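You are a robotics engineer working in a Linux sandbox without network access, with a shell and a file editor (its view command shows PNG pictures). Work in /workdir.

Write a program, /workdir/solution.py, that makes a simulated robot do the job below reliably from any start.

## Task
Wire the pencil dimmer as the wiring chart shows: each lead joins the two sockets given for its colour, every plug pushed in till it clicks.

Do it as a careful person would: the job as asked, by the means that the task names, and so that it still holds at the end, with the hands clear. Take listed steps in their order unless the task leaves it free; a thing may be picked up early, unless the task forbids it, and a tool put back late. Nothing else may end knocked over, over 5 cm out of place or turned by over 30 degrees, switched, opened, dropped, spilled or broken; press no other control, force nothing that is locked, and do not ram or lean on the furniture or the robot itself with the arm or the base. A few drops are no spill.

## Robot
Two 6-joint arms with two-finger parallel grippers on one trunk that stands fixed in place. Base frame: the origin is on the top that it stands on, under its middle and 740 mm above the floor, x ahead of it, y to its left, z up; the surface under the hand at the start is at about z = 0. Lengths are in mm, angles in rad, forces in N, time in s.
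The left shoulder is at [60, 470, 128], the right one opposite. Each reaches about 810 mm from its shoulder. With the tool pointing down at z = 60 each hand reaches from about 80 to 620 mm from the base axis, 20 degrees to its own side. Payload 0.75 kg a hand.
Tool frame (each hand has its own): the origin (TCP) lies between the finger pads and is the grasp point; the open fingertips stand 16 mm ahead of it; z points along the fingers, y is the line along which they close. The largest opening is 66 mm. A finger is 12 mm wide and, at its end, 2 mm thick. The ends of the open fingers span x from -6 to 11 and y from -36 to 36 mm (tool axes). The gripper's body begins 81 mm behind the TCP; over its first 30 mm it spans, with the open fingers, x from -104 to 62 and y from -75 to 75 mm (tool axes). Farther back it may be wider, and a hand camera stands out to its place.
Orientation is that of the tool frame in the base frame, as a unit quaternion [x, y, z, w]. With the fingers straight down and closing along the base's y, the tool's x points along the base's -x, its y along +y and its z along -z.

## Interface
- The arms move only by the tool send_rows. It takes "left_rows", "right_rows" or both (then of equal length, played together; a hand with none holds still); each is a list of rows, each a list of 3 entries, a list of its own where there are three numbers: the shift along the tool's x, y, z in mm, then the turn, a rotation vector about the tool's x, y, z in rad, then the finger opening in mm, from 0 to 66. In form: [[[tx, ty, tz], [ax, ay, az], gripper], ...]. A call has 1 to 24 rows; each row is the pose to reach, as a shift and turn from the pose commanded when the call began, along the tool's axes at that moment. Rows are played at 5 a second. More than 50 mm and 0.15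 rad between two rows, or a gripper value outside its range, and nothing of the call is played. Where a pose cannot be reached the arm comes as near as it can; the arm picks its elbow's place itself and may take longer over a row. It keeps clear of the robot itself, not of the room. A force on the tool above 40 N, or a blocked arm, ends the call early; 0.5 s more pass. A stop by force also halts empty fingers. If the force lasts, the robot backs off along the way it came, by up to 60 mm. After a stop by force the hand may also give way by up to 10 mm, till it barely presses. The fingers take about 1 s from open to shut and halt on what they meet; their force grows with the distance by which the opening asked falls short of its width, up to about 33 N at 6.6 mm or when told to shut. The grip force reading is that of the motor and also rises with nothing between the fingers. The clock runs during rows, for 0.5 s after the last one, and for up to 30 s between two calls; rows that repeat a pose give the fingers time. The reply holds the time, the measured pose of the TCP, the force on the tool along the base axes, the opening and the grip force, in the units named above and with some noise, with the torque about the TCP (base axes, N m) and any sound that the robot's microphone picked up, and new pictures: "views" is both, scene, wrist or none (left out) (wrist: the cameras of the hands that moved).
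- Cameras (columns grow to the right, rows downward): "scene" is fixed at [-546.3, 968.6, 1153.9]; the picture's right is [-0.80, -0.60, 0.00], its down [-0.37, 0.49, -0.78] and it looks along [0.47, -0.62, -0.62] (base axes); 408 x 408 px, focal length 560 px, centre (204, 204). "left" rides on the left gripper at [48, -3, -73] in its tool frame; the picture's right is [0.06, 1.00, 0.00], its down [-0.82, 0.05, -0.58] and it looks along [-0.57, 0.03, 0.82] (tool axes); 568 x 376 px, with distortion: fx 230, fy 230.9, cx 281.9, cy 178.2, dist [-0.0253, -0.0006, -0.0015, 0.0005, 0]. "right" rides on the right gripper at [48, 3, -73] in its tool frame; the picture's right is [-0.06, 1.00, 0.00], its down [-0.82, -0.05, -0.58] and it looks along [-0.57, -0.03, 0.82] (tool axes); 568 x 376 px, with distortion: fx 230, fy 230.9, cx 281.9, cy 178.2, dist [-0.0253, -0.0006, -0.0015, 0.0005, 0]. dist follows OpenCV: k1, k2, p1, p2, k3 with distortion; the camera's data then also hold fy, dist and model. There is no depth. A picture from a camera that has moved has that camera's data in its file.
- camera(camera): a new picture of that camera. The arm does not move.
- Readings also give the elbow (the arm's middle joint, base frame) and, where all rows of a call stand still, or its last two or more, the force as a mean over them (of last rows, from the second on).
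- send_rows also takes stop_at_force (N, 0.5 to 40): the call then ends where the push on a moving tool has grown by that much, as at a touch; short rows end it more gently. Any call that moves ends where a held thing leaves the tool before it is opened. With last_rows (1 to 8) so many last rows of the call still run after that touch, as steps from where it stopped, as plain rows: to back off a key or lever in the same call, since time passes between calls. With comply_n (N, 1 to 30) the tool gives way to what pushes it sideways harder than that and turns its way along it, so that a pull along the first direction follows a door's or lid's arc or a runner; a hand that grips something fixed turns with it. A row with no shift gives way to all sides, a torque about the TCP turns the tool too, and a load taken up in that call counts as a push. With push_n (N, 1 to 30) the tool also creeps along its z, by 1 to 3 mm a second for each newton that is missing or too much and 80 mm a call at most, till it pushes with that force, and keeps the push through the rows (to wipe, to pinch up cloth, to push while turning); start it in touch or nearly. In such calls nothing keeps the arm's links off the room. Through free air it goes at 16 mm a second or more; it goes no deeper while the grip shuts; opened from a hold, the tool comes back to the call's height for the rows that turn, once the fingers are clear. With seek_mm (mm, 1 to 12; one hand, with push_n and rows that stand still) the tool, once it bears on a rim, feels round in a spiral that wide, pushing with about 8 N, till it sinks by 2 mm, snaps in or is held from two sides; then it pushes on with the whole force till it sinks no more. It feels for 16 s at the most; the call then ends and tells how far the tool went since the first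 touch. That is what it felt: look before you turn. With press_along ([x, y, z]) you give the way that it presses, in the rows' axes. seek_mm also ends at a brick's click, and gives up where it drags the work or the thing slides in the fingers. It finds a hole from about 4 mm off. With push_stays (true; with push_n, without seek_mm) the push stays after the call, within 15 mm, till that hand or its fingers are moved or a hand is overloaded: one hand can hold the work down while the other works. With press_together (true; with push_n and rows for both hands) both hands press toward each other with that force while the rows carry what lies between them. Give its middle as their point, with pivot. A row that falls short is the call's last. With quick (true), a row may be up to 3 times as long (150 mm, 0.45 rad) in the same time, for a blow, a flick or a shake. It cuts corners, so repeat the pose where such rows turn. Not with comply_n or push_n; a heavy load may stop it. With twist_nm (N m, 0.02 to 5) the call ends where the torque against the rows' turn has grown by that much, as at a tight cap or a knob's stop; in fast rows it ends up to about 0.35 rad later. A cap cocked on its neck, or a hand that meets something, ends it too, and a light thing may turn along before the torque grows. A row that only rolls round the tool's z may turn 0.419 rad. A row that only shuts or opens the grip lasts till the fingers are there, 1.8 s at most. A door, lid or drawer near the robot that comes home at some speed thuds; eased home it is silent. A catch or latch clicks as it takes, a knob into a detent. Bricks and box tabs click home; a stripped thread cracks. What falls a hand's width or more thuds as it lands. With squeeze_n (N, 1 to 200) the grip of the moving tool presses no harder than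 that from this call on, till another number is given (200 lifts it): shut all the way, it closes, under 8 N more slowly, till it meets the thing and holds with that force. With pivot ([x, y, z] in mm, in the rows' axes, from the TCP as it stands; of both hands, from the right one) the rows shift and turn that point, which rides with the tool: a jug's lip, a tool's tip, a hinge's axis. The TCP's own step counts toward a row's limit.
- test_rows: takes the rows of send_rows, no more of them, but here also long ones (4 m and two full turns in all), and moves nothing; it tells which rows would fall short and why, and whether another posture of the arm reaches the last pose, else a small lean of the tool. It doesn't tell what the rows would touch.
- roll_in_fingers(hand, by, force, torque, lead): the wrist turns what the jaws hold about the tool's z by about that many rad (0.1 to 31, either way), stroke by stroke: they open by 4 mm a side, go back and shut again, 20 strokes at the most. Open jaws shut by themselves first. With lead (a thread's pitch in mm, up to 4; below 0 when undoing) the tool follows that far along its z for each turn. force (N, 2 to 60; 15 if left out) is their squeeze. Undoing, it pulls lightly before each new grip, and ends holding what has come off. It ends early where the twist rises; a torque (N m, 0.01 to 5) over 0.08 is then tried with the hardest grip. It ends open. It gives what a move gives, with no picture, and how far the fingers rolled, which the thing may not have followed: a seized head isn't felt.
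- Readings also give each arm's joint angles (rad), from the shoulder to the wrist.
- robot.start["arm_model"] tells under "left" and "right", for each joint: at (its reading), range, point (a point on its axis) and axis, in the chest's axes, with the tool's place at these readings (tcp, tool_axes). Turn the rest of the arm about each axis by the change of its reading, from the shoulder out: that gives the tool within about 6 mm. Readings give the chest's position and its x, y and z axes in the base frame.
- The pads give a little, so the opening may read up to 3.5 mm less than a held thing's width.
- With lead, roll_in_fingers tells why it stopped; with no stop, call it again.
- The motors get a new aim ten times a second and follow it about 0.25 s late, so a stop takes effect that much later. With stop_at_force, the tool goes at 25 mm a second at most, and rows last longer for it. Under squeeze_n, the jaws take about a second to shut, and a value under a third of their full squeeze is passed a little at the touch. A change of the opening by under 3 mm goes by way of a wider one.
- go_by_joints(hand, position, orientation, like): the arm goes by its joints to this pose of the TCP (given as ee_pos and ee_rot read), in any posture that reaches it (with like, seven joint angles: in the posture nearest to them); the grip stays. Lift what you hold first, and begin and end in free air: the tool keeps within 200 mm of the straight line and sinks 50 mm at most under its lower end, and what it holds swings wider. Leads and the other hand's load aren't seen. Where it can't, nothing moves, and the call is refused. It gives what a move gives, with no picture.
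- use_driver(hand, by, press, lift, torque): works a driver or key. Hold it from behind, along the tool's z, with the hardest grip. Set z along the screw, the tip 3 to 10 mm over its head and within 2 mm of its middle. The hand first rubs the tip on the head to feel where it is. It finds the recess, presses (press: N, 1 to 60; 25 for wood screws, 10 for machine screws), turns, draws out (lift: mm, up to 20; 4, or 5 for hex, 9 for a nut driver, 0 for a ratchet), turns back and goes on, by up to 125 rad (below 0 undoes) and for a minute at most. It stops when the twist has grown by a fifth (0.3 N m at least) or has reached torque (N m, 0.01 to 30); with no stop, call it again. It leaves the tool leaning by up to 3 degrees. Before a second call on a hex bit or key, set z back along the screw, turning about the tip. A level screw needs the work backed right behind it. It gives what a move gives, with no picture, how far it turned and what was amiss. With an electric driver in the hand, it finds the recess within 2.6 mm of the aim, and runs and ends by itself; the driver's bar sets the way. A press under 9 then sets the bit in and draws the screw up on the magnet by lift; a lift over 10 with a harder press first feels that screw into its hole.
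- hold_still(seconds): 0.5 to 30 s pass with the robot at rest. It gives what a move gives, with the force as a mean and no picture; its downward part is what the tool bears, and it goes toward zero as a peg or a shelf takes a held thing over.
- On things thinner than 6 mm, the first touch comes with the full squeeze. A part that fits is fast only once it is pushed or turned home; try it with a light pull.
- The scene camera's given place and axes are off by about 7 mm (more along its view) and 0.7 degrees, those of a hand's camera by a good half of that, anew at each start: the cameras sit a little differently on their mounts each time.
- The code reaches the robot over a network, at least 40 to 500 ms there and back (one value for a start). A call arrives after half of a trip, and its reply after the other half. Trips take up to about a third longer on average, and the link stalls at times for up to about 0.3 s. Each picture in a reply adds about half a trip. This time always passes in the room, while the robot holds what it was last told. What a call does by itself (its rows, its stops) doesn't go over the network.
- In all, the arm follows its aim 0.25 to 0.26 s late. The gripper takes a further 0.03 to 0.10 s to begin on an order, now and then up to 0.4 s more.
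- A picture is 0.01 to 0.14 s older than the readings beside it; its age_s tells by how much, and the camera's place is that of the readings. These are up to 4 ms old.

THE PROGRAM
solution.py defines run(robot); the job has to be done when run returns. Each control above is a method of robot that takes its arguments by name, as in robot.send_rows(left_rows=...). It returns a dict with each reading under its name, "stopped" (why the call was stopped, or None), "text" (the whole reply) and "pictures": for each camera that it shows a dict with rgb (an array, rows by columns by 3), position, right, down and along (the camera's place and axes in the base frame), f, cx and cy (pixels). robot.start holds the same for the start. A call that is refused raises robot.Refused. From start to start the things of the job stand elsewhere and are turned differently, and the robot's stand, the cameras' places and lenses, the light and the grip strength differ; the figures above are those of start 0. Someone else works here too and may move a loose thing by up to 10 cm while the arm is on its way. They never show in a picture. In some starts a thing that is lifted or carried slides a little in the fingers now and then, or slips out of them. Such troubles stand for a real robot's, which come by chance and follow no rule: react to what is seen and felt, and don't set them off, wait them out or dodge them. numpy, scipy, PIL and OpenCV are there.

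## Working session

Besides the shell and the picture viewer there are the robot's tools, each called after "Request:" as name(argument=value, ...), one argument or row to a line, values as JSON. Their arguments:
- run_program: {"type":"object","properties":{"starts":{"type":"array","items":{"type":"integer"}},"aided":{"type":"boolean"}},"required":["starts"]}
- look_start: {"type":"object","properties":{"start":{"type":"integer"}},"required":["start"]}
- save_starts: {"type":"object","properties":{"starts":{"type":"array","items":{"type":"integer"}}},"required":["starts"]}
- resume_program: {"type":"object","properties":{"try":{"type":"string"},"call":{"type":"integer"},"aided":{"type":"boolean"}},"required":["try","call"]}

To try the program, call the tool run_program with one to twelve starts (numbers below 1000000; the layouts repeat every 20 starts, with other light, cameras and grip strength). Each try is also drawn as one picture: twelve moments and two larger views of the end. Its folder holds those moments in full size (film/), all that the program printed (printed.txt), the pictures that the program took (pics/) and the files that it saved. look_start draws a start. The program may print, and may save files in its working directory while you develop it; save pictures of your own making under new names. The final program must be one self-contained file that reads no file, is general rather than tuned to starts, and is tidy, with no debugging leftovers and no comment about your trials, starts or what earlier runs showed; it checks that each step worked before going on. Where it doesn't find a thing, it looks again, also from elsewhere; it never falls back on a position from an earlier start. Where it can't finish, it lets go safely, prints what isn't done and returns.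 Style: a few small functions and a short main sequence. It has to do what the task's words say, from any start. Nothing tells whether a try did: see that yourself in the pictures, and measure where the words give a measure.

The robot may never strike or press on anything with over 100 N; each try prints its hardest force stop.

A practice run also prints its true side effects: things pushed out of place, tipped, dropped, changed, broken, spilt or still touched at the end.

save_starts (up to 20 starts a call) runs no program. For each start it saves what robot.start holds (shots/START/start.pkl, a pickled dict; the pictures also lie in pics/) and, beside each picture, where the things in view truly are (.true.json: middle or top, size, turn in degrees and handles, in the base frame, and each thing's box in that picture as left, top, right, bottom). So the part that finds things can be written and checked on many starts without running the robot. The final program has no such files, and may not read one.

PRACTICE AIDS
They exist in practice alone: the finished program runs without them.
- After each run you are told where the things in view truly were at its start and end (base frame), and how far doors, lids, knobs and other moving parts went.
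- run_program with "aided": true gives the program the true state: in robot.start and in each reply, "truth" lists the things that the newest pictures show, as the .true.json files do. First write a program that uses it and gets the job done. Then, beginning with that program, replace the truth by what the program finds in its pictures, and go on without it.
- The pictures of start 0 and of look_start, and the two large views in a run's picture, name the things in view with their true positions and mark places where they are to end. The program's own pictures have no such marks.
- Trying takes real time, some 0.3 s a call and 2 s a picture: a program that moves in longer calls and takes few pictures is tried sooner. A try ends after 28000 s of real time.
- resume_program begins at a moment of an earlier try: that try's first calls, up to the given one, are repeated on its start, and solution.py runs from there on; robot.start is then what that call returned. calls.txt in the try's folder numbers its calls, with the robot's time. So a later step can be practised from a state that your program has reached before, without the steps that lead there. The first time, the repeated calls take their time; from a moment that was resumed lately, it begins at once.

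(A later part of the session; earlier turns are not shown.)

```bash
cd /workdir && wc -l src/*.py && cat dev/mk2.py && cat src/a_arm.py
```

```text
  427 src/a_arm.py
  149 src/b_see.py
  498 src/c_job.py
  114 src/debug.py
   43 src/faults.py
   48 src/faults2.py
  106 src/x1.py
   21 src/x2.py
   11 src/x3.py
 1417 total
"""mk2.py a.py,b.py [rundir call]"""
import sys,pickle,base64
sys.path.insert(0,'/workdir/dev')
from logs import *
src=''
for f in sys.argv[1].split(','):
    if f=='debug' and len(sys.argv)>2:
        e=[e for e in loadlog(sys.argv[2]) if e['n']<=int(sys.argv[3])][-1]
        src+=f"\nSTATE = {base64.b64encode(pickle.dumps(e['state']))!r}\nCALL0 = {sys.argv[3]}\n"
    src+=open(f'/workdir/src/{f}.py').read()
open('/workdir/solution.py','w').write(src)
compile(src,'s','exec')
"""Wires the pencil dimmer with two arms.

Places are in mm in the panel's frame: its origin is the middle of the panel's top, its axes run like the base's.
"""
import contextlib
import itertools
import time

import cv2
import numpy as np
from scipy.spatial.transform import Rotation

UP = np.array([0., 0., 1.])

# The arms.
SHOULDER = {'left': np.array([60., 470., 128.]), 'right': np.array([60., -470., 128.])}
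UPPER_ARM, FOREARM, WRIST_TO_TCP = np.array([59.55, 0., 300.]), 300., 199.8
LIMITS = np.array([[-3.054, 3.054], [-1.815, 1.221], [.4, 2.78], [-3.054, 3.054], [0., 2.199], [-3.054, 3.054]])
STICTION = np.array([.003, .012, .009, .004, .005, .004])
STIFFNESS = np.array([150., 220, 230, 150, 150, 150])
FINGER = np.array([[5, 0, 0], [-5, 0, 0], [-39, 2, -78], [-39, 80, -78], [15, 70, -45], [15, 16, -45], [6, 2, 0]])
HAND_WEIGHT, HAND_MIDDLE = 7., [-15, 0, 95]
NARROW, HALF_OPEN, WIDE = 28., 44., 66.

# What each arm learns from its pictures, and how far off each value may be beforehand.
ZERO, SAG, PLAY, CAMERA_SHIFT, CAMERA_TURN, PANEL_PLACE, PANEL_TURN = map(slice, (0, 6, 12, 18, 21, 24, 27), (6, 12, 18, 21, 24, 27, 30))
SPREAD = np.r_[[.03] * 3, [.05] * 3, 1e-6, .004, .008, [.02] * 3, [.0015] * 3, [.005] * 3, [4] * 3, [.007] * 3, 100, 150, 2, .006, .006, .1]
PUSH_SPREAD = np.r_[np.zeros(24), 20, 20, 4, .015, .015, .05]

# Where an arm looks from to learn them: x, y toward its own side, z, heading and tilt.
CALIBRATION_POSES = (-20, 100, 150, 0, -5), (-20, 100, 110, 70, 0), (-90, 100, 90, 10, 30), (0, 150, 90, -20, -25), (0, 190, 90, -80, -40)

# The kit.
SOCKETS = np.array([[x, y, 0.] for x in (32, -32) for y in (150, 90, 30, -30, -90, -150)])
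RED_SOCKETS = np.isin(np.arange(12), (0, 5))
PANEL_HEIGHT, PANEL_TINT = 36., np.array([1.03, 1.01, .96])
CLICK_IN, POP_OUT = 'snap', 'pop'


class Setback(Exception):
    """A step has not worked."""


# ---------------------------------------------------------------- geometry

def unit(v):
    return v / np.linalg.norm(v, axis=-1, keepdims=True)


def rotation(vector):
    return cv2.Rodrigues(np.asarray(vector, float))[0]


def rotation_vector(matrix):
    return Rotation.from_matrix(matrix).as_rotvec()


def links(side, q):
    """Elbow, wrist, hand axes and joint axes in the base frame."""
    waist = rotation([0, 0, q[0]])
    elbow = SHOULDER[side] + waist @ rotation([0, q[1], 0]) @ UPPER_ARM
    forearm = waist @ rotation([0, q[1] + q[2], 0]) @ rotation([0, 0, q[3]])
    hand = forearm @ rotation([0, q[4], 0]) @ rotation([0, 0, q[5]])
    axes = np.array([UP, waist[:, 1], waist[:, 1], forearm[:, 2], forearm[:, 1], hand[:, 2]])
    return elbow, elbow + FOREARM * forearm[:, 2], hand, axes


def forward(side, q):
    _, wrist, hand, _ = links(side, q)
    return wrist + WRIST_TO_TCP * hand[:, 2], hand


def inverse(side, place, axes):
    wrist = place - WRIST_TO_TCP * axes[:, 2] - SHOULDER[side]
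    upper, crank = np.linalg.norm(UPPER_ARM), np.arctan2(UPPER_ARM[0], UPPER_ARM[2])
    bend = np.arccos(np.clip((wrist @ wrist - upper ** 2 - FOREARM ** 2) / (2 * upper * FOREARM), -1, 1))
    waist = np.arctan2(wrist[1], wrist[0])
    lean = np.arctan2(np.hypot(*wrist[:2]), wrist[2]) - np.arctan2(FOREARM * np.sin(bend), upper + FOREARM * np.cos(bend))
    m = (rotation([0, 0, waist]) @ rotation([0, lean + bend, 0])).T @ axes
    return np.array([waist, lean - crank, bend + crank,
                     np.arctan2(m[1, 2], m[0, 2]), np.arccos(np.clip(m[2, 2], -1, 1)), np.arctan2(m[2, 1], -m[2, 0])])


def sweeps(side, q, point):
    """How a point of the hand, given from the wrist, moves for a rad of each joint."""
    elbow, wrist, hand, axes = links(side, q)
    return np.cross(axes, wrist + hand @ point - [SHOULDER[side], SHOULDER[side], elbow, wrist, wrist, wrist])


def levers(side, q, point):
    """Each joint's lever (m) for a downward force on a point of the hand."""
    return -sweeps(side, q, point)[:, 2] / 1000


def straight(side, start, goal, count):
    """Postures from start to goal in which the wrist turns evenly while the fingers follow a straight line."""
    path = np.linspace(start, goal, count + 1)
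    for q, place in zip(path, np.linspace(forward(side, start)[0], forward(side, goal)[0], count + 1)):
        for _ in range(4):
            q[:3] += np.linalg.solve(sweeps(side, q, [0, 0, WRIST_TO_TCP])[:3].T, place - forward(side, q)[0]).clip(-.3, .3)
            q.clip(*LIMITS.T, out=q)
    return path


def slack(q):
    """How far a posture is from the nearest joint limit; the elbow needs only half as much room as the others."""
    return min(np.minimum(q - LIMITS[:, 0], LIMITS[:, 1] - q) * [1, 1, 2, 1, 1, 1])


# ---------------------------------------------------------------- pictures

class View:
    """A picture with its camera's place and axes."""

    def __init__(self, picture, place, axes):
        self.rgb, self.place, self.axes = picture['rgb'], place, axes
        self.lens = np.array([[picture['f'], 0, picture['cx']], [0, picture.get('fy', picture['f']), picture['cy']], [0, 0, 1.]])
        self.dist = np.array(picture.get('dist', np.zeros(5)), float)

    def pixels(self, points):
        seen = (np.asarray(points, float) - self.place) @ self.axes
        x, y = (np.clip(seen[..., i] / np.maximum(seen[..., 2], 1e-3), -2, 2) for i in (0, 1))
        k1, k2, p1, p2, k3 = self.dist
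        r = x * x + y * y
        gain = 1 + r * (k1 + r * (k2 + r * k3)) + 2 * p1 * y + 2 * p2 * x
        return np.stack([x * gain + p2 * r, y * gain + p1 * r], -1) * self.lens.diagonal()[:2] + self.lens[:2, 2]

    def rays(self, pixels):
        flat = cv2.undistortPoints(np.array(pixels, float).reshape(-1, 1, 2), self.lens, self.dist)[:, 0]
        return unit(np.c_[flat, np.ones(len(flat))]) @ self.axes.T

    def on_level(self, pixels, z):
        rays = self.rays(pixels)
        return self.place + rays * (z - self.place[2]) / np.minimum(rays[:, 2:], -1e-3)

    def sample(self, points, image=None):
        return cv2.remap(self.rgb if image is None else image, self.pixels(points).astype(np.float32), None, cv2.INTER_LINEAR)


def outlines(mask):
    return cv2.findContours(mask.astype(np.uint8), cv2.RETR_LIST, cv2.CHAIN_APPROX_NONE)[0]


def find_discs(view):
    """Column, row and redness of whatever looks like an empty socket."""
    green = view.rgb[..., 1].astype(np.float32)
    paper = cv2.morphologyEx(cv2.GaussianBlur(green, (0, 0), 1), cv2.MORPH_CLOSE, np.ones((55, 55)))
    dark = (cv2.resize(green / (paper + 1), None, fx=2, fy=2) < .66).astype(np.uint8)
    for outline in outlines(dark):
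        if cv2.contourArea(outline) < 700:
            cv2.drawContours(dark, [outline], -1, 1, -1)
    discs = []
    for outline in outlines(cv2.morphologyEx(dark, cv2.MORPH_OPEN, cv2.getStructuringElement(cv2.MORPH_ELLIPSE, (9, 9)))):
        if 100 < cv2.contourArea(outline) < 12000:
            rim = view.on_level((outline[:, 0] + .5) / 2 - .5, 0)[:, :2].astype(np.float32)
            (x, y), (short, long), _ = cv2.fitEllipse(rim)
            if max(12, .7 * long) < short and long < 23 and abs(cv2.contourArea(rim) / (np.pi * short * long / 4) - 1) < .025:
                r, g, _ = view.sample([[[x + dx, y + dy, 0] for dx in (-4, 4) for dy in (-4, 4)]])[0].mean(0)
                discs.append([*view.pixels([x, y, 0]), r > 1.5 * g])
    return np.array(discs).reshape(-1, 3)


def find_sockets(view, seated, trust):
    """Places and pixels of the empty sockets. That the panel lies where it is expected counts as much as `trust` sockets."""
    discs = find_discs(view)
    if not len(discs):
        return [], []
    seen, grid = view.on_level(discs[:, :2], 0) @ [1, 1j, 0], SOCKETS @ [1, 1j, 0]
    trials = [seen] + [seen - a + i for a in seen for i in grid]
    for (a, b), (i, j) in itertools.product(itertools.combinations(seen, 2), itertools.permutations(grid, 2)):
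        turn = (i - j) / (a - b + 1e-9)
        if abs(i - a) < 300 and abs(abs(turn) - 1) < .15 and abs(np.angle(turn)) < .3:
            trials.append((seen - a) * turn + i)
    gaps = abs(grid[:, None] - np.array(trials)[:, None]) + 99 * (RED_SOCKETS[:, None] != discs[:, 2])
    gaps[:, list(seated)] = 99
    scores = np.exp(-(gaps.min(2) / 8) ** 2).sum(1) - abs(trials - seen).mean(1) / 200
    scores[0] += trust
    gaps = gaps[scores.argmax()]
    found = gaps.min(1) < 10
    return SOCKETS[found], discs[gaps.argmin(1)[found], :2]


def white_balance(views):
    """Gains for red, green and blue that give the panel its ivory tint."""
    points = np.mgrid[-110:111:8, -170:171:8, :1][..., 0].T
    rgb = np.concatenate([view.sample(points)[view.sample(points, view.free) > 0] for view in views]).astype(float)
    rgb = np.r_[rgb[(rgb.min(1) > 90) & (rgb.max(1) < 250)], [PANEL_TINT]]
    return PANEL_TINT / np.median(rgb / rgb.mean(1, keepdims=True), 0)


def fingertip_corners(views):
    """Pixels of the four corners of the open fingertips, which alone are dark in every view."""
    origin = np.array([130, 70])
    grey = np.max([cv2.GaussianBlur(v.rgb.mean(2, dtype=np.float32), (0, 0), .6) for v in views], 0)
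    grey = cv2.resize(grey[origin[1]:230, origin[0]:440], None, fx=4, fy=4)
    fingers = sorted(outlines(grey < np.percentile(grey, [8, 70]).mean()), key=cv2.contourArea)[-2:]
    fingers = sorted(((f[:, 0] + .5) / 4 - .5 + origin for f in fingers), key=lambda f: f[:, 0].mean())
    corners = []
    for rim, inward in zip(fingers, (1, -1)):
        rim = np.roll(rim, 250 - np.argmax(rim @ [inward, -1]), 0)[:500]
        along = np.linalg.norm(rim - rim[250], axis=1) * np.sign((rim - rim[250]) @ [inward, 1])
        edges = []
        for low, high in ((26, 48), (3, 15), (-30, -6)):
            dx, dy, x, y = cv2.fitLine(rim[(low < along) & (along < high)].astype(np.float32), cv2.DIST_HUBER, 0, .01, .01).ravel()
            edges.append(np.cross([x, y, 1], [dx, dy, 0]))
        corners += [c[:2] / c[2] for c in np.cross(edges[:2], edges[1:])]
    return np.array(corners)


# ---------------------------------------------------------------- arms

class Arm:
    """An arm that calibrates itself against the sockets. Its hand's place is the middle of the fingertips."""

    def __init__(self, robot, side, seated):
        self.robot, self.side, self.sign, self.seated = robot, side, 1 if side == 'left' else -1, seated
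        self.held, self.heard, self.other = None, set(), None
        self.read(robot.start)
        self.aim, self.opening, self.droop = self.q, WIDE, np.zeros(6)
        picture = robot.start['pictures'][side]
        place, axes = forward(side, self.q)
        self.mount = axes.T @ (picture['position'] - place)
        self.mount_axes = axes.T @ np.transpose([picture['right'], picture['down'], picture['along']])
        self.tips, self.balance = np.array([2.75, 0, 16]) - self.mount, np.ones(3)
        self.forget()
        self.learn(picture)

    def forget(self):
        """Starts from a faultless arm, with the panel somewhere in front of the robot."""
        self.model, self.doubt, self.wary = np.zeros(len(SPREAD)), np.diag(SPREAD ** 2), False
        self.model[PANEL_PLACE] = self.robot.start[self.side + '_ee_pos'][0], 0, PANEL_HEIGHT

    def read(self, reply):
        axes = Rotation.from_quat(reply[self.side + '_ee_rot']).as_matrix()
        self.q = inverse(self.side, np.array(reply[self.side + '_ee_pos']), axes)
        self.width = reply[self.side + '_grip_width']
        self.listen(reply)

    def listen(self, reply):
        self.heard |= {sound for sound in (CLICK_IN, POP_OUT) if sound in reply.get('text', '')}

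    def joint_errors(self, q, model):
        return model[ZERO] + model[SAG] * HAND_WEIGHT * levers(self.side, q, HAND_MIDDLE) + model[PLAY]

    def eye(self, model):
        """The camera's true place and the hand's true axes."""
        place, axes = forward(self.side, self.q + self.joint_errors(self.q, model))
        to_panel = rotation(model[PANEL_TURN]).T
        return to_panel @ (place + axes @ (self.mount + model[CAMERA_SHIFT]) - model[PANEL_PLACE]), to_panel @ axes

    def hand(self):
        place, axes = self.eye(self.model)
        return place + axes @ self.tips, axes

    def joints(self, place, axes):
        """The joint readings at which the hand truly has this pose."""
        to_base = rotation(self.model[PANEL_TURN])
        tcp = place - axes @ (self.tips + self.mount + self.model[CAMERA_SHIFT])
        q = inverse(self.side, to_base @ tcp + self.model[PANEL_PLACE], to_base @ axes)
        return q - self.joint_errors(q - self.model[ZERO], self.model)

    def view(self, picture, model):
        place, axes = self.eye(model)
        return View(picture, place, axes @ rotation(model[CAMERA_TURN]) @ self.mount_axes)

    def learn(self, picture):
        """Updates the model from the sockets in a picture (iterated Kalman filter) and returns their number."""
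        def misfit(model):
            trials = [model, *(model + np.diag(SPREAD / 1000))]
            miss, *others = [(self.view(picture, m).pixels(sockets) - pixels).ravel() for m in trials]
            return miss, (others - miss).T * 1000 / SPREAD

        sockets, pixels = find_sockets(self.view(picture, self.model), self.seated, .45 if self.wary else 1.5)
        if not len(sockets):
            return 0
        self.model[PLAY] *= .7
        self.doubt[PLAY] *= .7
        self.doubt[:, PLAY] *= .7
        self.doubt[PLAY, PLAY] += np.diag(.5 * SPREAD[PLAY] ** 2)
        model = self.model
        miss, slope = misfit(model)
        panel_pushed = miss @ np.linalg.solve(slope @ self.doubt @ slope.T + np.eye(len(miss)), miss) > 25 + len(miss)
        self.doubt += max(panel_pushed, .15 * self.wary) * np.diag(PUSH_SPREAD ** 2)
        for step in range(5):
            miss, slope = misfit(model)
            noise = .06 + np.repeat((miss.reshape(-1, 2) ** 2).sum(1), 2) if step > 1 else np.ones(len(miss))
            gain = self.doubt @ slope.T @ np.linalg.inv(slope @ self.doubt @ slope.T + np.diag(noise))
            model = self.model + gain @ (slope @ (model - self.model) - miss)
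        self.model, self.doubt, self.wary = model, self.doubt - gain @ slope @ self.doubt, False
        self.doubt = (self.doubt + self.doubt.T) / 2
        return len(sockets)

    def look(self):
        """A view from the hand's camera, taken once the arm has come to rest."""
        time.sleep(.4)
        reply = self.robot.camera(camera=self.side)
        self.listen(reply)
        picture = reply['pictures'][self.side]
        axes = np.transpose([picture['right'], picture['down'], picture['along']]) @ self.mount_axes.T
        self.q = inverse(self.side, picture['position'] - axes @ self.mount, axes)
        sockets = self.learn(picture)
        view = self.view(picture, self.model)
        view.free, view.sockets, view.balance = self.past_fingers(view), sockets, self.balance
        return view

    def past_fingers(self, view):
        """1 for each pixel that the fingers leave free."""
        place, axes = self.hand()
        free = np.ones(view.rgb.shape[:2], np.uint8)
        for side in (1, -1):
            corners = (FINGER + [0, max(self.width / 2, 7), 0]) * [1, side, 1]
            cv2.fillPoly(free, [view.pixels(place + corners @ axes.T).astype(np.int32)], 0)
        return free

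    def calibrate(self):
        """Looks at the sockets from several sides, then measures where the fingertips are."""
        for lift in (0, 20, 40, 60):
            views = []
            for x, y, z, heading, tilt in CALIBRATION_POSES:
                self.go_near(np.array([x, self.sign * y, z + lift]), self.leaning(heading, tilt))
                views.append(self.look())
            if sum(view.sockets for view in views) < 20:
                self.forget()
                continue
            rays = views[-1].rays(fingertip_corners(views)) @ self.hand()[1]
            rays /= rays[:, 2:]
            corners = rays * self.width / (rays[2:, 1] - rays[:2, 1]).mean()
            if np.allclose(abs(corners - corners.mean(0)), [5, WIDE / 2, 0], atol=1.5 + lift / 40):
                self.tips, self.balance = corners.mean(0), white_balance(views)
                return
        raise Setback(f'the {self.side} arm cannot be calibrated')

    def leaning(self, heading, tilt):
        """Hand axes with the fingers tilted from straight down toward a heading: 0 degrees is ahead, 90 the other arm's side."""
        return rotation([0, 0, -self.sign * np.radians(heading)]) @ rotation([0, np.pi - np.radians(tilt), 0])

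    def park(self):
        self.opening = WIDE
        swing({self: inverse(self.side, np.array([260., self.sign * 300, 220]), self.leaning(20, 10))})

    def go(self, place, axes):
        swing({self: self.joints(place, axes)})

    def go_near(self, place, axes):
        """Goes to a pose, or as near to it as the arm reaches with ease."""
        homeward = unit((SHOULDER[self.side] - self.model[PANEL_PLACE] - place) * [1, 1, 0])
        places = (place + way * homeward for way in sorted(range(-200, 200, 10), key=abs))
        self.go(next((p for p in places if slack(self.joints(p, axes)) > .15), place), axes)

    def nudge(self, place, axes, touching=False):
        """A fine move: each joint is aimed past its goal by what friction and weight take."""
        goal = self.joints(place, axes)
        way = np.clip((goal - self.q) / .002, -1, 1)
        swing({self: goal + self.droop + STICTION * way})
        if not touching:
            self.droop = np.clip(self.droop + .4 * (abs(way) == 1) * np.clip(goal - self.q, -.008, .008), -.025, .025)

    def press(self, place, axes, force):
        """Aims at a pose and loads each joint so that the fingertips push straight down."""
        goal = self.joints(place, axes)
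        way = np.clip((goal - self.joints(place + UP, axes)) / .0005, -1, 1)
        load = force * levers(self.side, goal, [0, 0, WRIST_TO_TCP + 14]) / STIFFNESS
        swing({self: goal + self.droop + STICTION * way + load})

    def grip(self, opening):
        self.opening = opening
        play({self: [self.aim]})

    def release(self):
        """Opens the fingers and draws them back, or up where there is no room behind."""
        self.held = None
        self.grip(max(self.opening, NARROW))
        place, axes = self.hand()
        roomy = all(clearance(self, place - way * axes[:, 2], axes, ()) > 15 for way in (35, 60))
        self.go_near(place + 60 * (-axes[:, 2] if roomy else UP), axes)

    def rise(self, height=140):
        place, axes = self.hand()
        if place[2] < height - 20:
            self.go_near(np.r_[place[:2], height], axes)

    def settle(self):
        """Commands the pose that the arm has, so that the pose from which rows count is known again."""
        now = self.robot.hold_still(seconds=.5)
        self.read(now)
        self.aim = self.q
        position, orientation, angles = (now[self.side + name] for name in ('_ee_pos', '_ee_rot', '_joint angles'))
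        with contextlib.suppress(self.robot.Refused):
            self.listen(self.robot.go_by_joints(hand=self.side, position=position, orientation=orientation, like=angles))


def rows_for(arm, start, path):
    place, axes = forward(arm.side, start)
    poses = (forward(arm.side, q) for q in path)
    return [[(axes.T @ (p - place)).tolist(), rotation_vector(axes.T @ a).tolist(), float(arm.opening)] for p, a in poses]


def play(paths):
    """Sends one or both arms through lists of postures."""
    rows = {arm.side + '_rows': rows_for(arm, arm.aim, path) for arm, path in paths.items()}
    robot = next(iter(paths)).robot
    try:
        reply = robot.send_rows(**rows)
    except robot.Refused as refusal:
        raise Setback(refusal)
    for arm, path in paths.items():
        arm.read(reply)
        arm.aim = path[-1]
    if reply['stopped'] or 'out of reach' in reply['text']:
        arm.settle()
        arm.other.settle()
        raise Setback(reply['stopped'] or 'a move has fallen short')


def swing(goals):
    """Moves one or both hands straight to postures."""
    if min(map(slack, goals.values())) < .01:
        raise Setback('a pose is out of reach')
    count = 1
    for arm, goal in goals.items():
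        fine = straight(arm.side, arm.aim, goal, 6)
        for a, b in zip(fine, fine[1:]):
            shift, turn, _ = rows_for(arm, a, [b])[0]
            count = max(count, int(6 * max(np.linalg.norm(shift) / 40, np.linalg.norm(turn) / .125, abs(b - a).max() / .25)) + 1)
    paths = {arm: straight(arm.side, arm.aim, goal, count)[1:] for arm, goal in goals.items()}
    for part in np.array_split(np.arange(count), (count + 19) // 20):
        play({arm: path[part] for arm, path in paths.items()})
```

```bash
cd /workdir && cat src/b_see.py | head -420
```

```text
# ---------------------------------------------------------------- free room

# Blocks: middle x and y, half sizes, top. Table, board and panel; the panel's parts and the bins beside the board.
FLOORS = [(0, 0, 900, 900, -PANEL_HEIGHT), (0, 0, 150, 410, -24), (0, 0, 120, 180, 0)]
PARTS = [(-78, 120, 12, 18, 16), (-78, 0, 8, 50, 15), (-78, -120, 4, 26, 12), (78, 0, 18, 150, 30),
         (0, 600, 200, 187, 45), (0, -600, 200, 187, 45)]
CHART_FOOT, CHART_LEAN = 172., np.radians(28)
HAND = np.array([[x, side * y, z] for side in (1, -1) for x, y, z in (
    (0, 15, -6), (11, 0, -25), (11, 23, -25), (-16, 23, -25), (16, 0, -50), (16, 17, -50), (16, 33, -50), (-27, 33, -50),
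    (22, 0, -78), (22, 20, -78), (22, 36, -78), (-39, 36, -78), (15, 25, -97), (15, 50, -97), (15, 75, -97), (15, 75, -135),
    (-42, 0, -97), (-42, 40, -97), (-42, 75, -97), (-42, 75, -135), (40, 12, -86), (56, 12, -86), (59, 12, -108),
    (35, 25, -140), (35, 25, -180), (35, 25, -230), (-35, 25, -230), (-75, 21, -100), (-107, 0, -112), (-107, 21, -112))], float)


def floor_under(place):
    return max(top for x, y, dx, dy, top in FLOORS if abs(place[0] - x) < dx and abs(place[1] - y) < dy)


def room(points, more_blocks=()):
    """Each point's distance from the kit and the chart."""
    blocks = np.array([*FLOORS, *PARTS, *more_blocks])[:, None]
    from_blocks = np.maximum((abs(points[:, :2] - blocks[..., :2]) - blocks[..., 2:4]).max(2), points[:, 2] - blocks[..., 4])
    from_chart = (CHART_FOOT - points[:, 0]) * np.cos(CHART_LEAN) + points[:, 2] * np.sin(CHART_LEAN)
    return np.minimum(from_blocks.min(0), from_chart - 5)


def clearance(arm, place, axes, seated):
    """The least distance of a hand in this pose from the kit, the chart, the seated plugs and the robot's mast."""
    mast = (*-arm.model[PANEL_PLACE][:2], 30, 30, 900)
    return room(place + HAND @ axes.T, [mast, *((*SOCKETS[s, :2], 6, 6, 56) for s in seated)]).min()


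def hand_gap(place, axes, other):
    """The least distance of a hand in this pose from the other hand."""
    other_place, other_axes = other.hand()
    return np.linalg.norm((place + HAND @ axes.T)[:, None] - other_place - HAND @ other_axes.T, axis=2).min()


# ---------------------------------------------------------------- plugs

# Hue, its tolerance and the least saturation of each colour.
PAINTS = {'red': (0, 9, .42), 'orange': (22, 7, .55), 'yellow': (45, 7, .58), 'green': (128, 30, .33), 'blue': (226, 11, .3), 'black': None}

# Edges on one half of a plug: way from its middle toward the tip, to the side and toward the camera; their outward
# normal (first two parts); how much the plug's colour counts just inside and just outside of them.
EDGES = np.array([
    [25.5, .6, 0, 1, 0, -.3, -.3], [20, 1.9, 0, 0, 1, -1, -.7], [14, 1.9, 0, 0, 1, -1, -.7],
    [8.65, 1, 5, 1, 0, 1, -.7], [8.65, 3.3, 4, 1, 0, 1, -.7], [6, 6.13, 0, 0, 1, 1, -.7], [1, 6.13, 0, 0, 1, 1, -.7],
    [-6, 6.13, 0, 0, 1, .5, -.7], [-14, 6.13, 0, 0, 1, .5, -.7], [-17.3, 1, 6, -1, 0, 1, 0], [-17.3, 3.5, 5, -1, 0, 1, 0],
    [-19, 4.7, 0, -.57, .82, 1, -.7], [-21, 1.2, 3, -1, 0, .5, .5], [-24, 2.8, 0, 0, 1, .5, -.7], [-28, 2.3, 0, 0, 1, .5, -.7]])
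EDGES = np.r_[EDGES, EDGES * [1, -1, 1, 1, -1, 1, 1]]
TO_TIP, PIN_LENGTH = 25., 16.


def likeness(rgb, colour):
    """How much each pixel has this colour, from 0 to 1."""
    hue, saturation, value = cv2.split(cv2.cvtColor(rgb.astype(np.float32) / 255, cv2.COLOR_RGB2HSV))
    if colour == 'black':
        return np.clip((.62 - value / float(np.percentile(value, 90) + .001)) / .2, 0, 1) * np.clip((.12 - saturation * value) / .05, 0, 1)
    middle, tolerance, least = PAINTS[colour]
    return np.clip(2 - abs((hue - middle + 180) % 360 - 180) / tolerance, 0, 1) * np.clip((saturation - least) / .2 + .5, 0, 1) * (value > .07)


def features(view, colour):
    """The smoothed picture, and where it has the colour."""
    rgb = cv2.GaussianBlur((view.rgb * view.balance).astype(np.float32), (0, 0), .7)
    return rgb, likeness(rgb, colour) * view.free


def agreement(scores, count):
    return np.sqrt(np.sort(np.maximum(scores, 0), 0)[-count:]).mean(0) ** 2


def plug_match(view, rgb, paint, middles, axes, blur):
    """How well plugs at these poses fit a view, going by colour and contrast at their edges, which may be `blur` mm off."""
    side = unit(np.cross(axes, middles - view.place))
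    frames = np.stack([axes, side, np.cross(axes, side)], 1)
    edges, normals = middles[:, None] + EDGES[:, :3] @ frames, EDGES[:, 3:5] @ frames[:, :2]
    near = normals * (blur + np.linalg.norm(middles - view.place, axis=1) / 260)[:, None, None]
    contrast = np.linalg.norm(view.sample(edges - near, rgb) - view.sample(edges + near, rgb), axis=2)
    inside, outside = (view.sample(edges + way * (blur + 1.1) * normals, paint) for way in (-1, 1))
    return (inside @ EDGES[:, 5] / 20 + outside @ EDGES[:, 6] / 25) * (.5 + 1.5 * np.mean(contrast / (contrast + 40), 1))


def find_plug(views, colour, middle, reach, axis, sway, shun=(), witnesses=3):
    """Middle, axis and score of the best plug within `reach` of a place and about `sway` of an axis."""
    def possible(places):
        apart = np.linalg.norm(places[:, None] - np.reshape(shun, (-1, 3)), axis=2) > 25
        return apart.all(1) & (room(places + 5 * UP) > 6) & (abs(places - middle) - reach < 4).all(1)

    dice = np.random.default_rng(0)
    images = [features(view, colour) for view in views]
    middles = middle + dice.uniform(-1, 1, (int(np.prod(np.ones(3) * reach) / 6000) + 2, 1000, 3)) * reach
    middles = middles[agreement([v.sample(middles, paint) for v, (_, paint) in zip(views, images)], witnesses) > .4]
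    middles = middles[possible(middles)]
    if not len(middles):
        return middle, axis, 0
    middles = dice.choice(middles, 20000 if np.max(sway) > .2 else 2000)
    axes = unit(axis + dice.normal(size=middles.shape) * sway)
    for step in np.geomspace(3, .05, 14):
        scores = agreement([plug_match(v, *i, middles, axes, .5 * step) for v, i in zip(views, images)], witnesses) * possible(middles)
        best = np.argsort(.015 * np.log1p((((axes - axis) / sway) ** 2).sum(1)) - scores)[:25]
        found = middles[best[0]], axes[best[0]], scores[best[0]]
        poses = np.c_[middles, 17 * axes][best]
        trials = dice.choice(poses, (3, 600))
        poses = np.r_[poses, trials[0] + (trials[1] - trials[2]) * dice.random((600, 1)) + step * dice.normal(size=(600, 6))]
        middles, axes = poses[:, :3], unit(poses[:, 3:])
    return found


def find_wire(views, colour, near):
    """Where a hanging wire crosses the level of a place."""
    places = near + np.mgrid[-45:45:.5, -45:45:.5, :1][..., 0].T
    paint = agreement([view.sample(places, features(view, colour)[1]) for view in views], 3)
    paint = cv2.blur(paint, (7, 7)) * (1 - np.linalg.norm(places - near, axis=2) / 150)
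    if paint.max() < .2:
        raise Setback('no wire hangs there')
    return places.reshape(-1, 3)[paint.argmax()]


# ---------------------------------------------------------------- the chart

def chart_dots(view):
    """The colours of the twelve dots in the chart's diagram, and how plain the faintest of them is."""
    up, left = np.mgrid[20:230:1.5, 330:-150:-1.5]
    points = np.dstack([CHART_FOOT + up * np.sin(CHART_LEAN), left, up * np.cos(CHART_LEAN)])
    flat = view.sample(points).astype(np.float32)
    ink = (1 - flat.min(2) / np.percentile(flat.min(2), 85).clip(1)) * view.sample(points, view.free)
    dots, trials = cv2.blur(ink, (7, 7)) - cv2.blur(ink, (19, 19)), []
    for scale, turn in itertools.product(np.arange(.85, 1.16, .015), np.arange(-.09, .1, .015)):
        grid = np.array([35 * column + 37j * row for row in (.5, -.5) for column in np.arange(-2.5, 3)]) * scale * np.exp(1j * turn)
        rows, columns = np.round([grid.imag, grid.real]).astype(int)
        total = sum(np.roll(dots, (-r, -c), (0, 1)) for r, c in zip(rows, columns))
        r, c = np.unravel_index(total.argmax(), total.shape)
        trials.append((total.max(), ((rows + r) % total.shape[0], (columns + c) % total.shape[1])))
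    pixels = max(trials, key=lambda trial: trial[0])[1]
    return cv2.blur(flat, (5, 5))[pixels], dots[pixels].min()


def read_chart(view):
    """The two sockets of each colour, or None. The greyest dots are the black ones, the others pair up in the order of their hues."""
    rgb, plainness = chart_dots(view)
    hue, saturation, _ = cv2.cvtColor(rgb[None] / 255, cv2.COLOR_RGB2HSV)[0].T
    pairs = np.argsort((hue + 60) % 360 + 360 * (saturation < np.sort(saturation)[2])).reshape(6, 2)
    most_alike = np.linalg.norm(rgb[:, None] - rgb, axis=2).argsort(1)[:, :2]
    if plainness > .15 and all(set(most_alike[dot]) == set(pair) for pair in pairs for dot in pair):
        return dict(zip(PAINTS, np.sort(pairs).tolist()))
```

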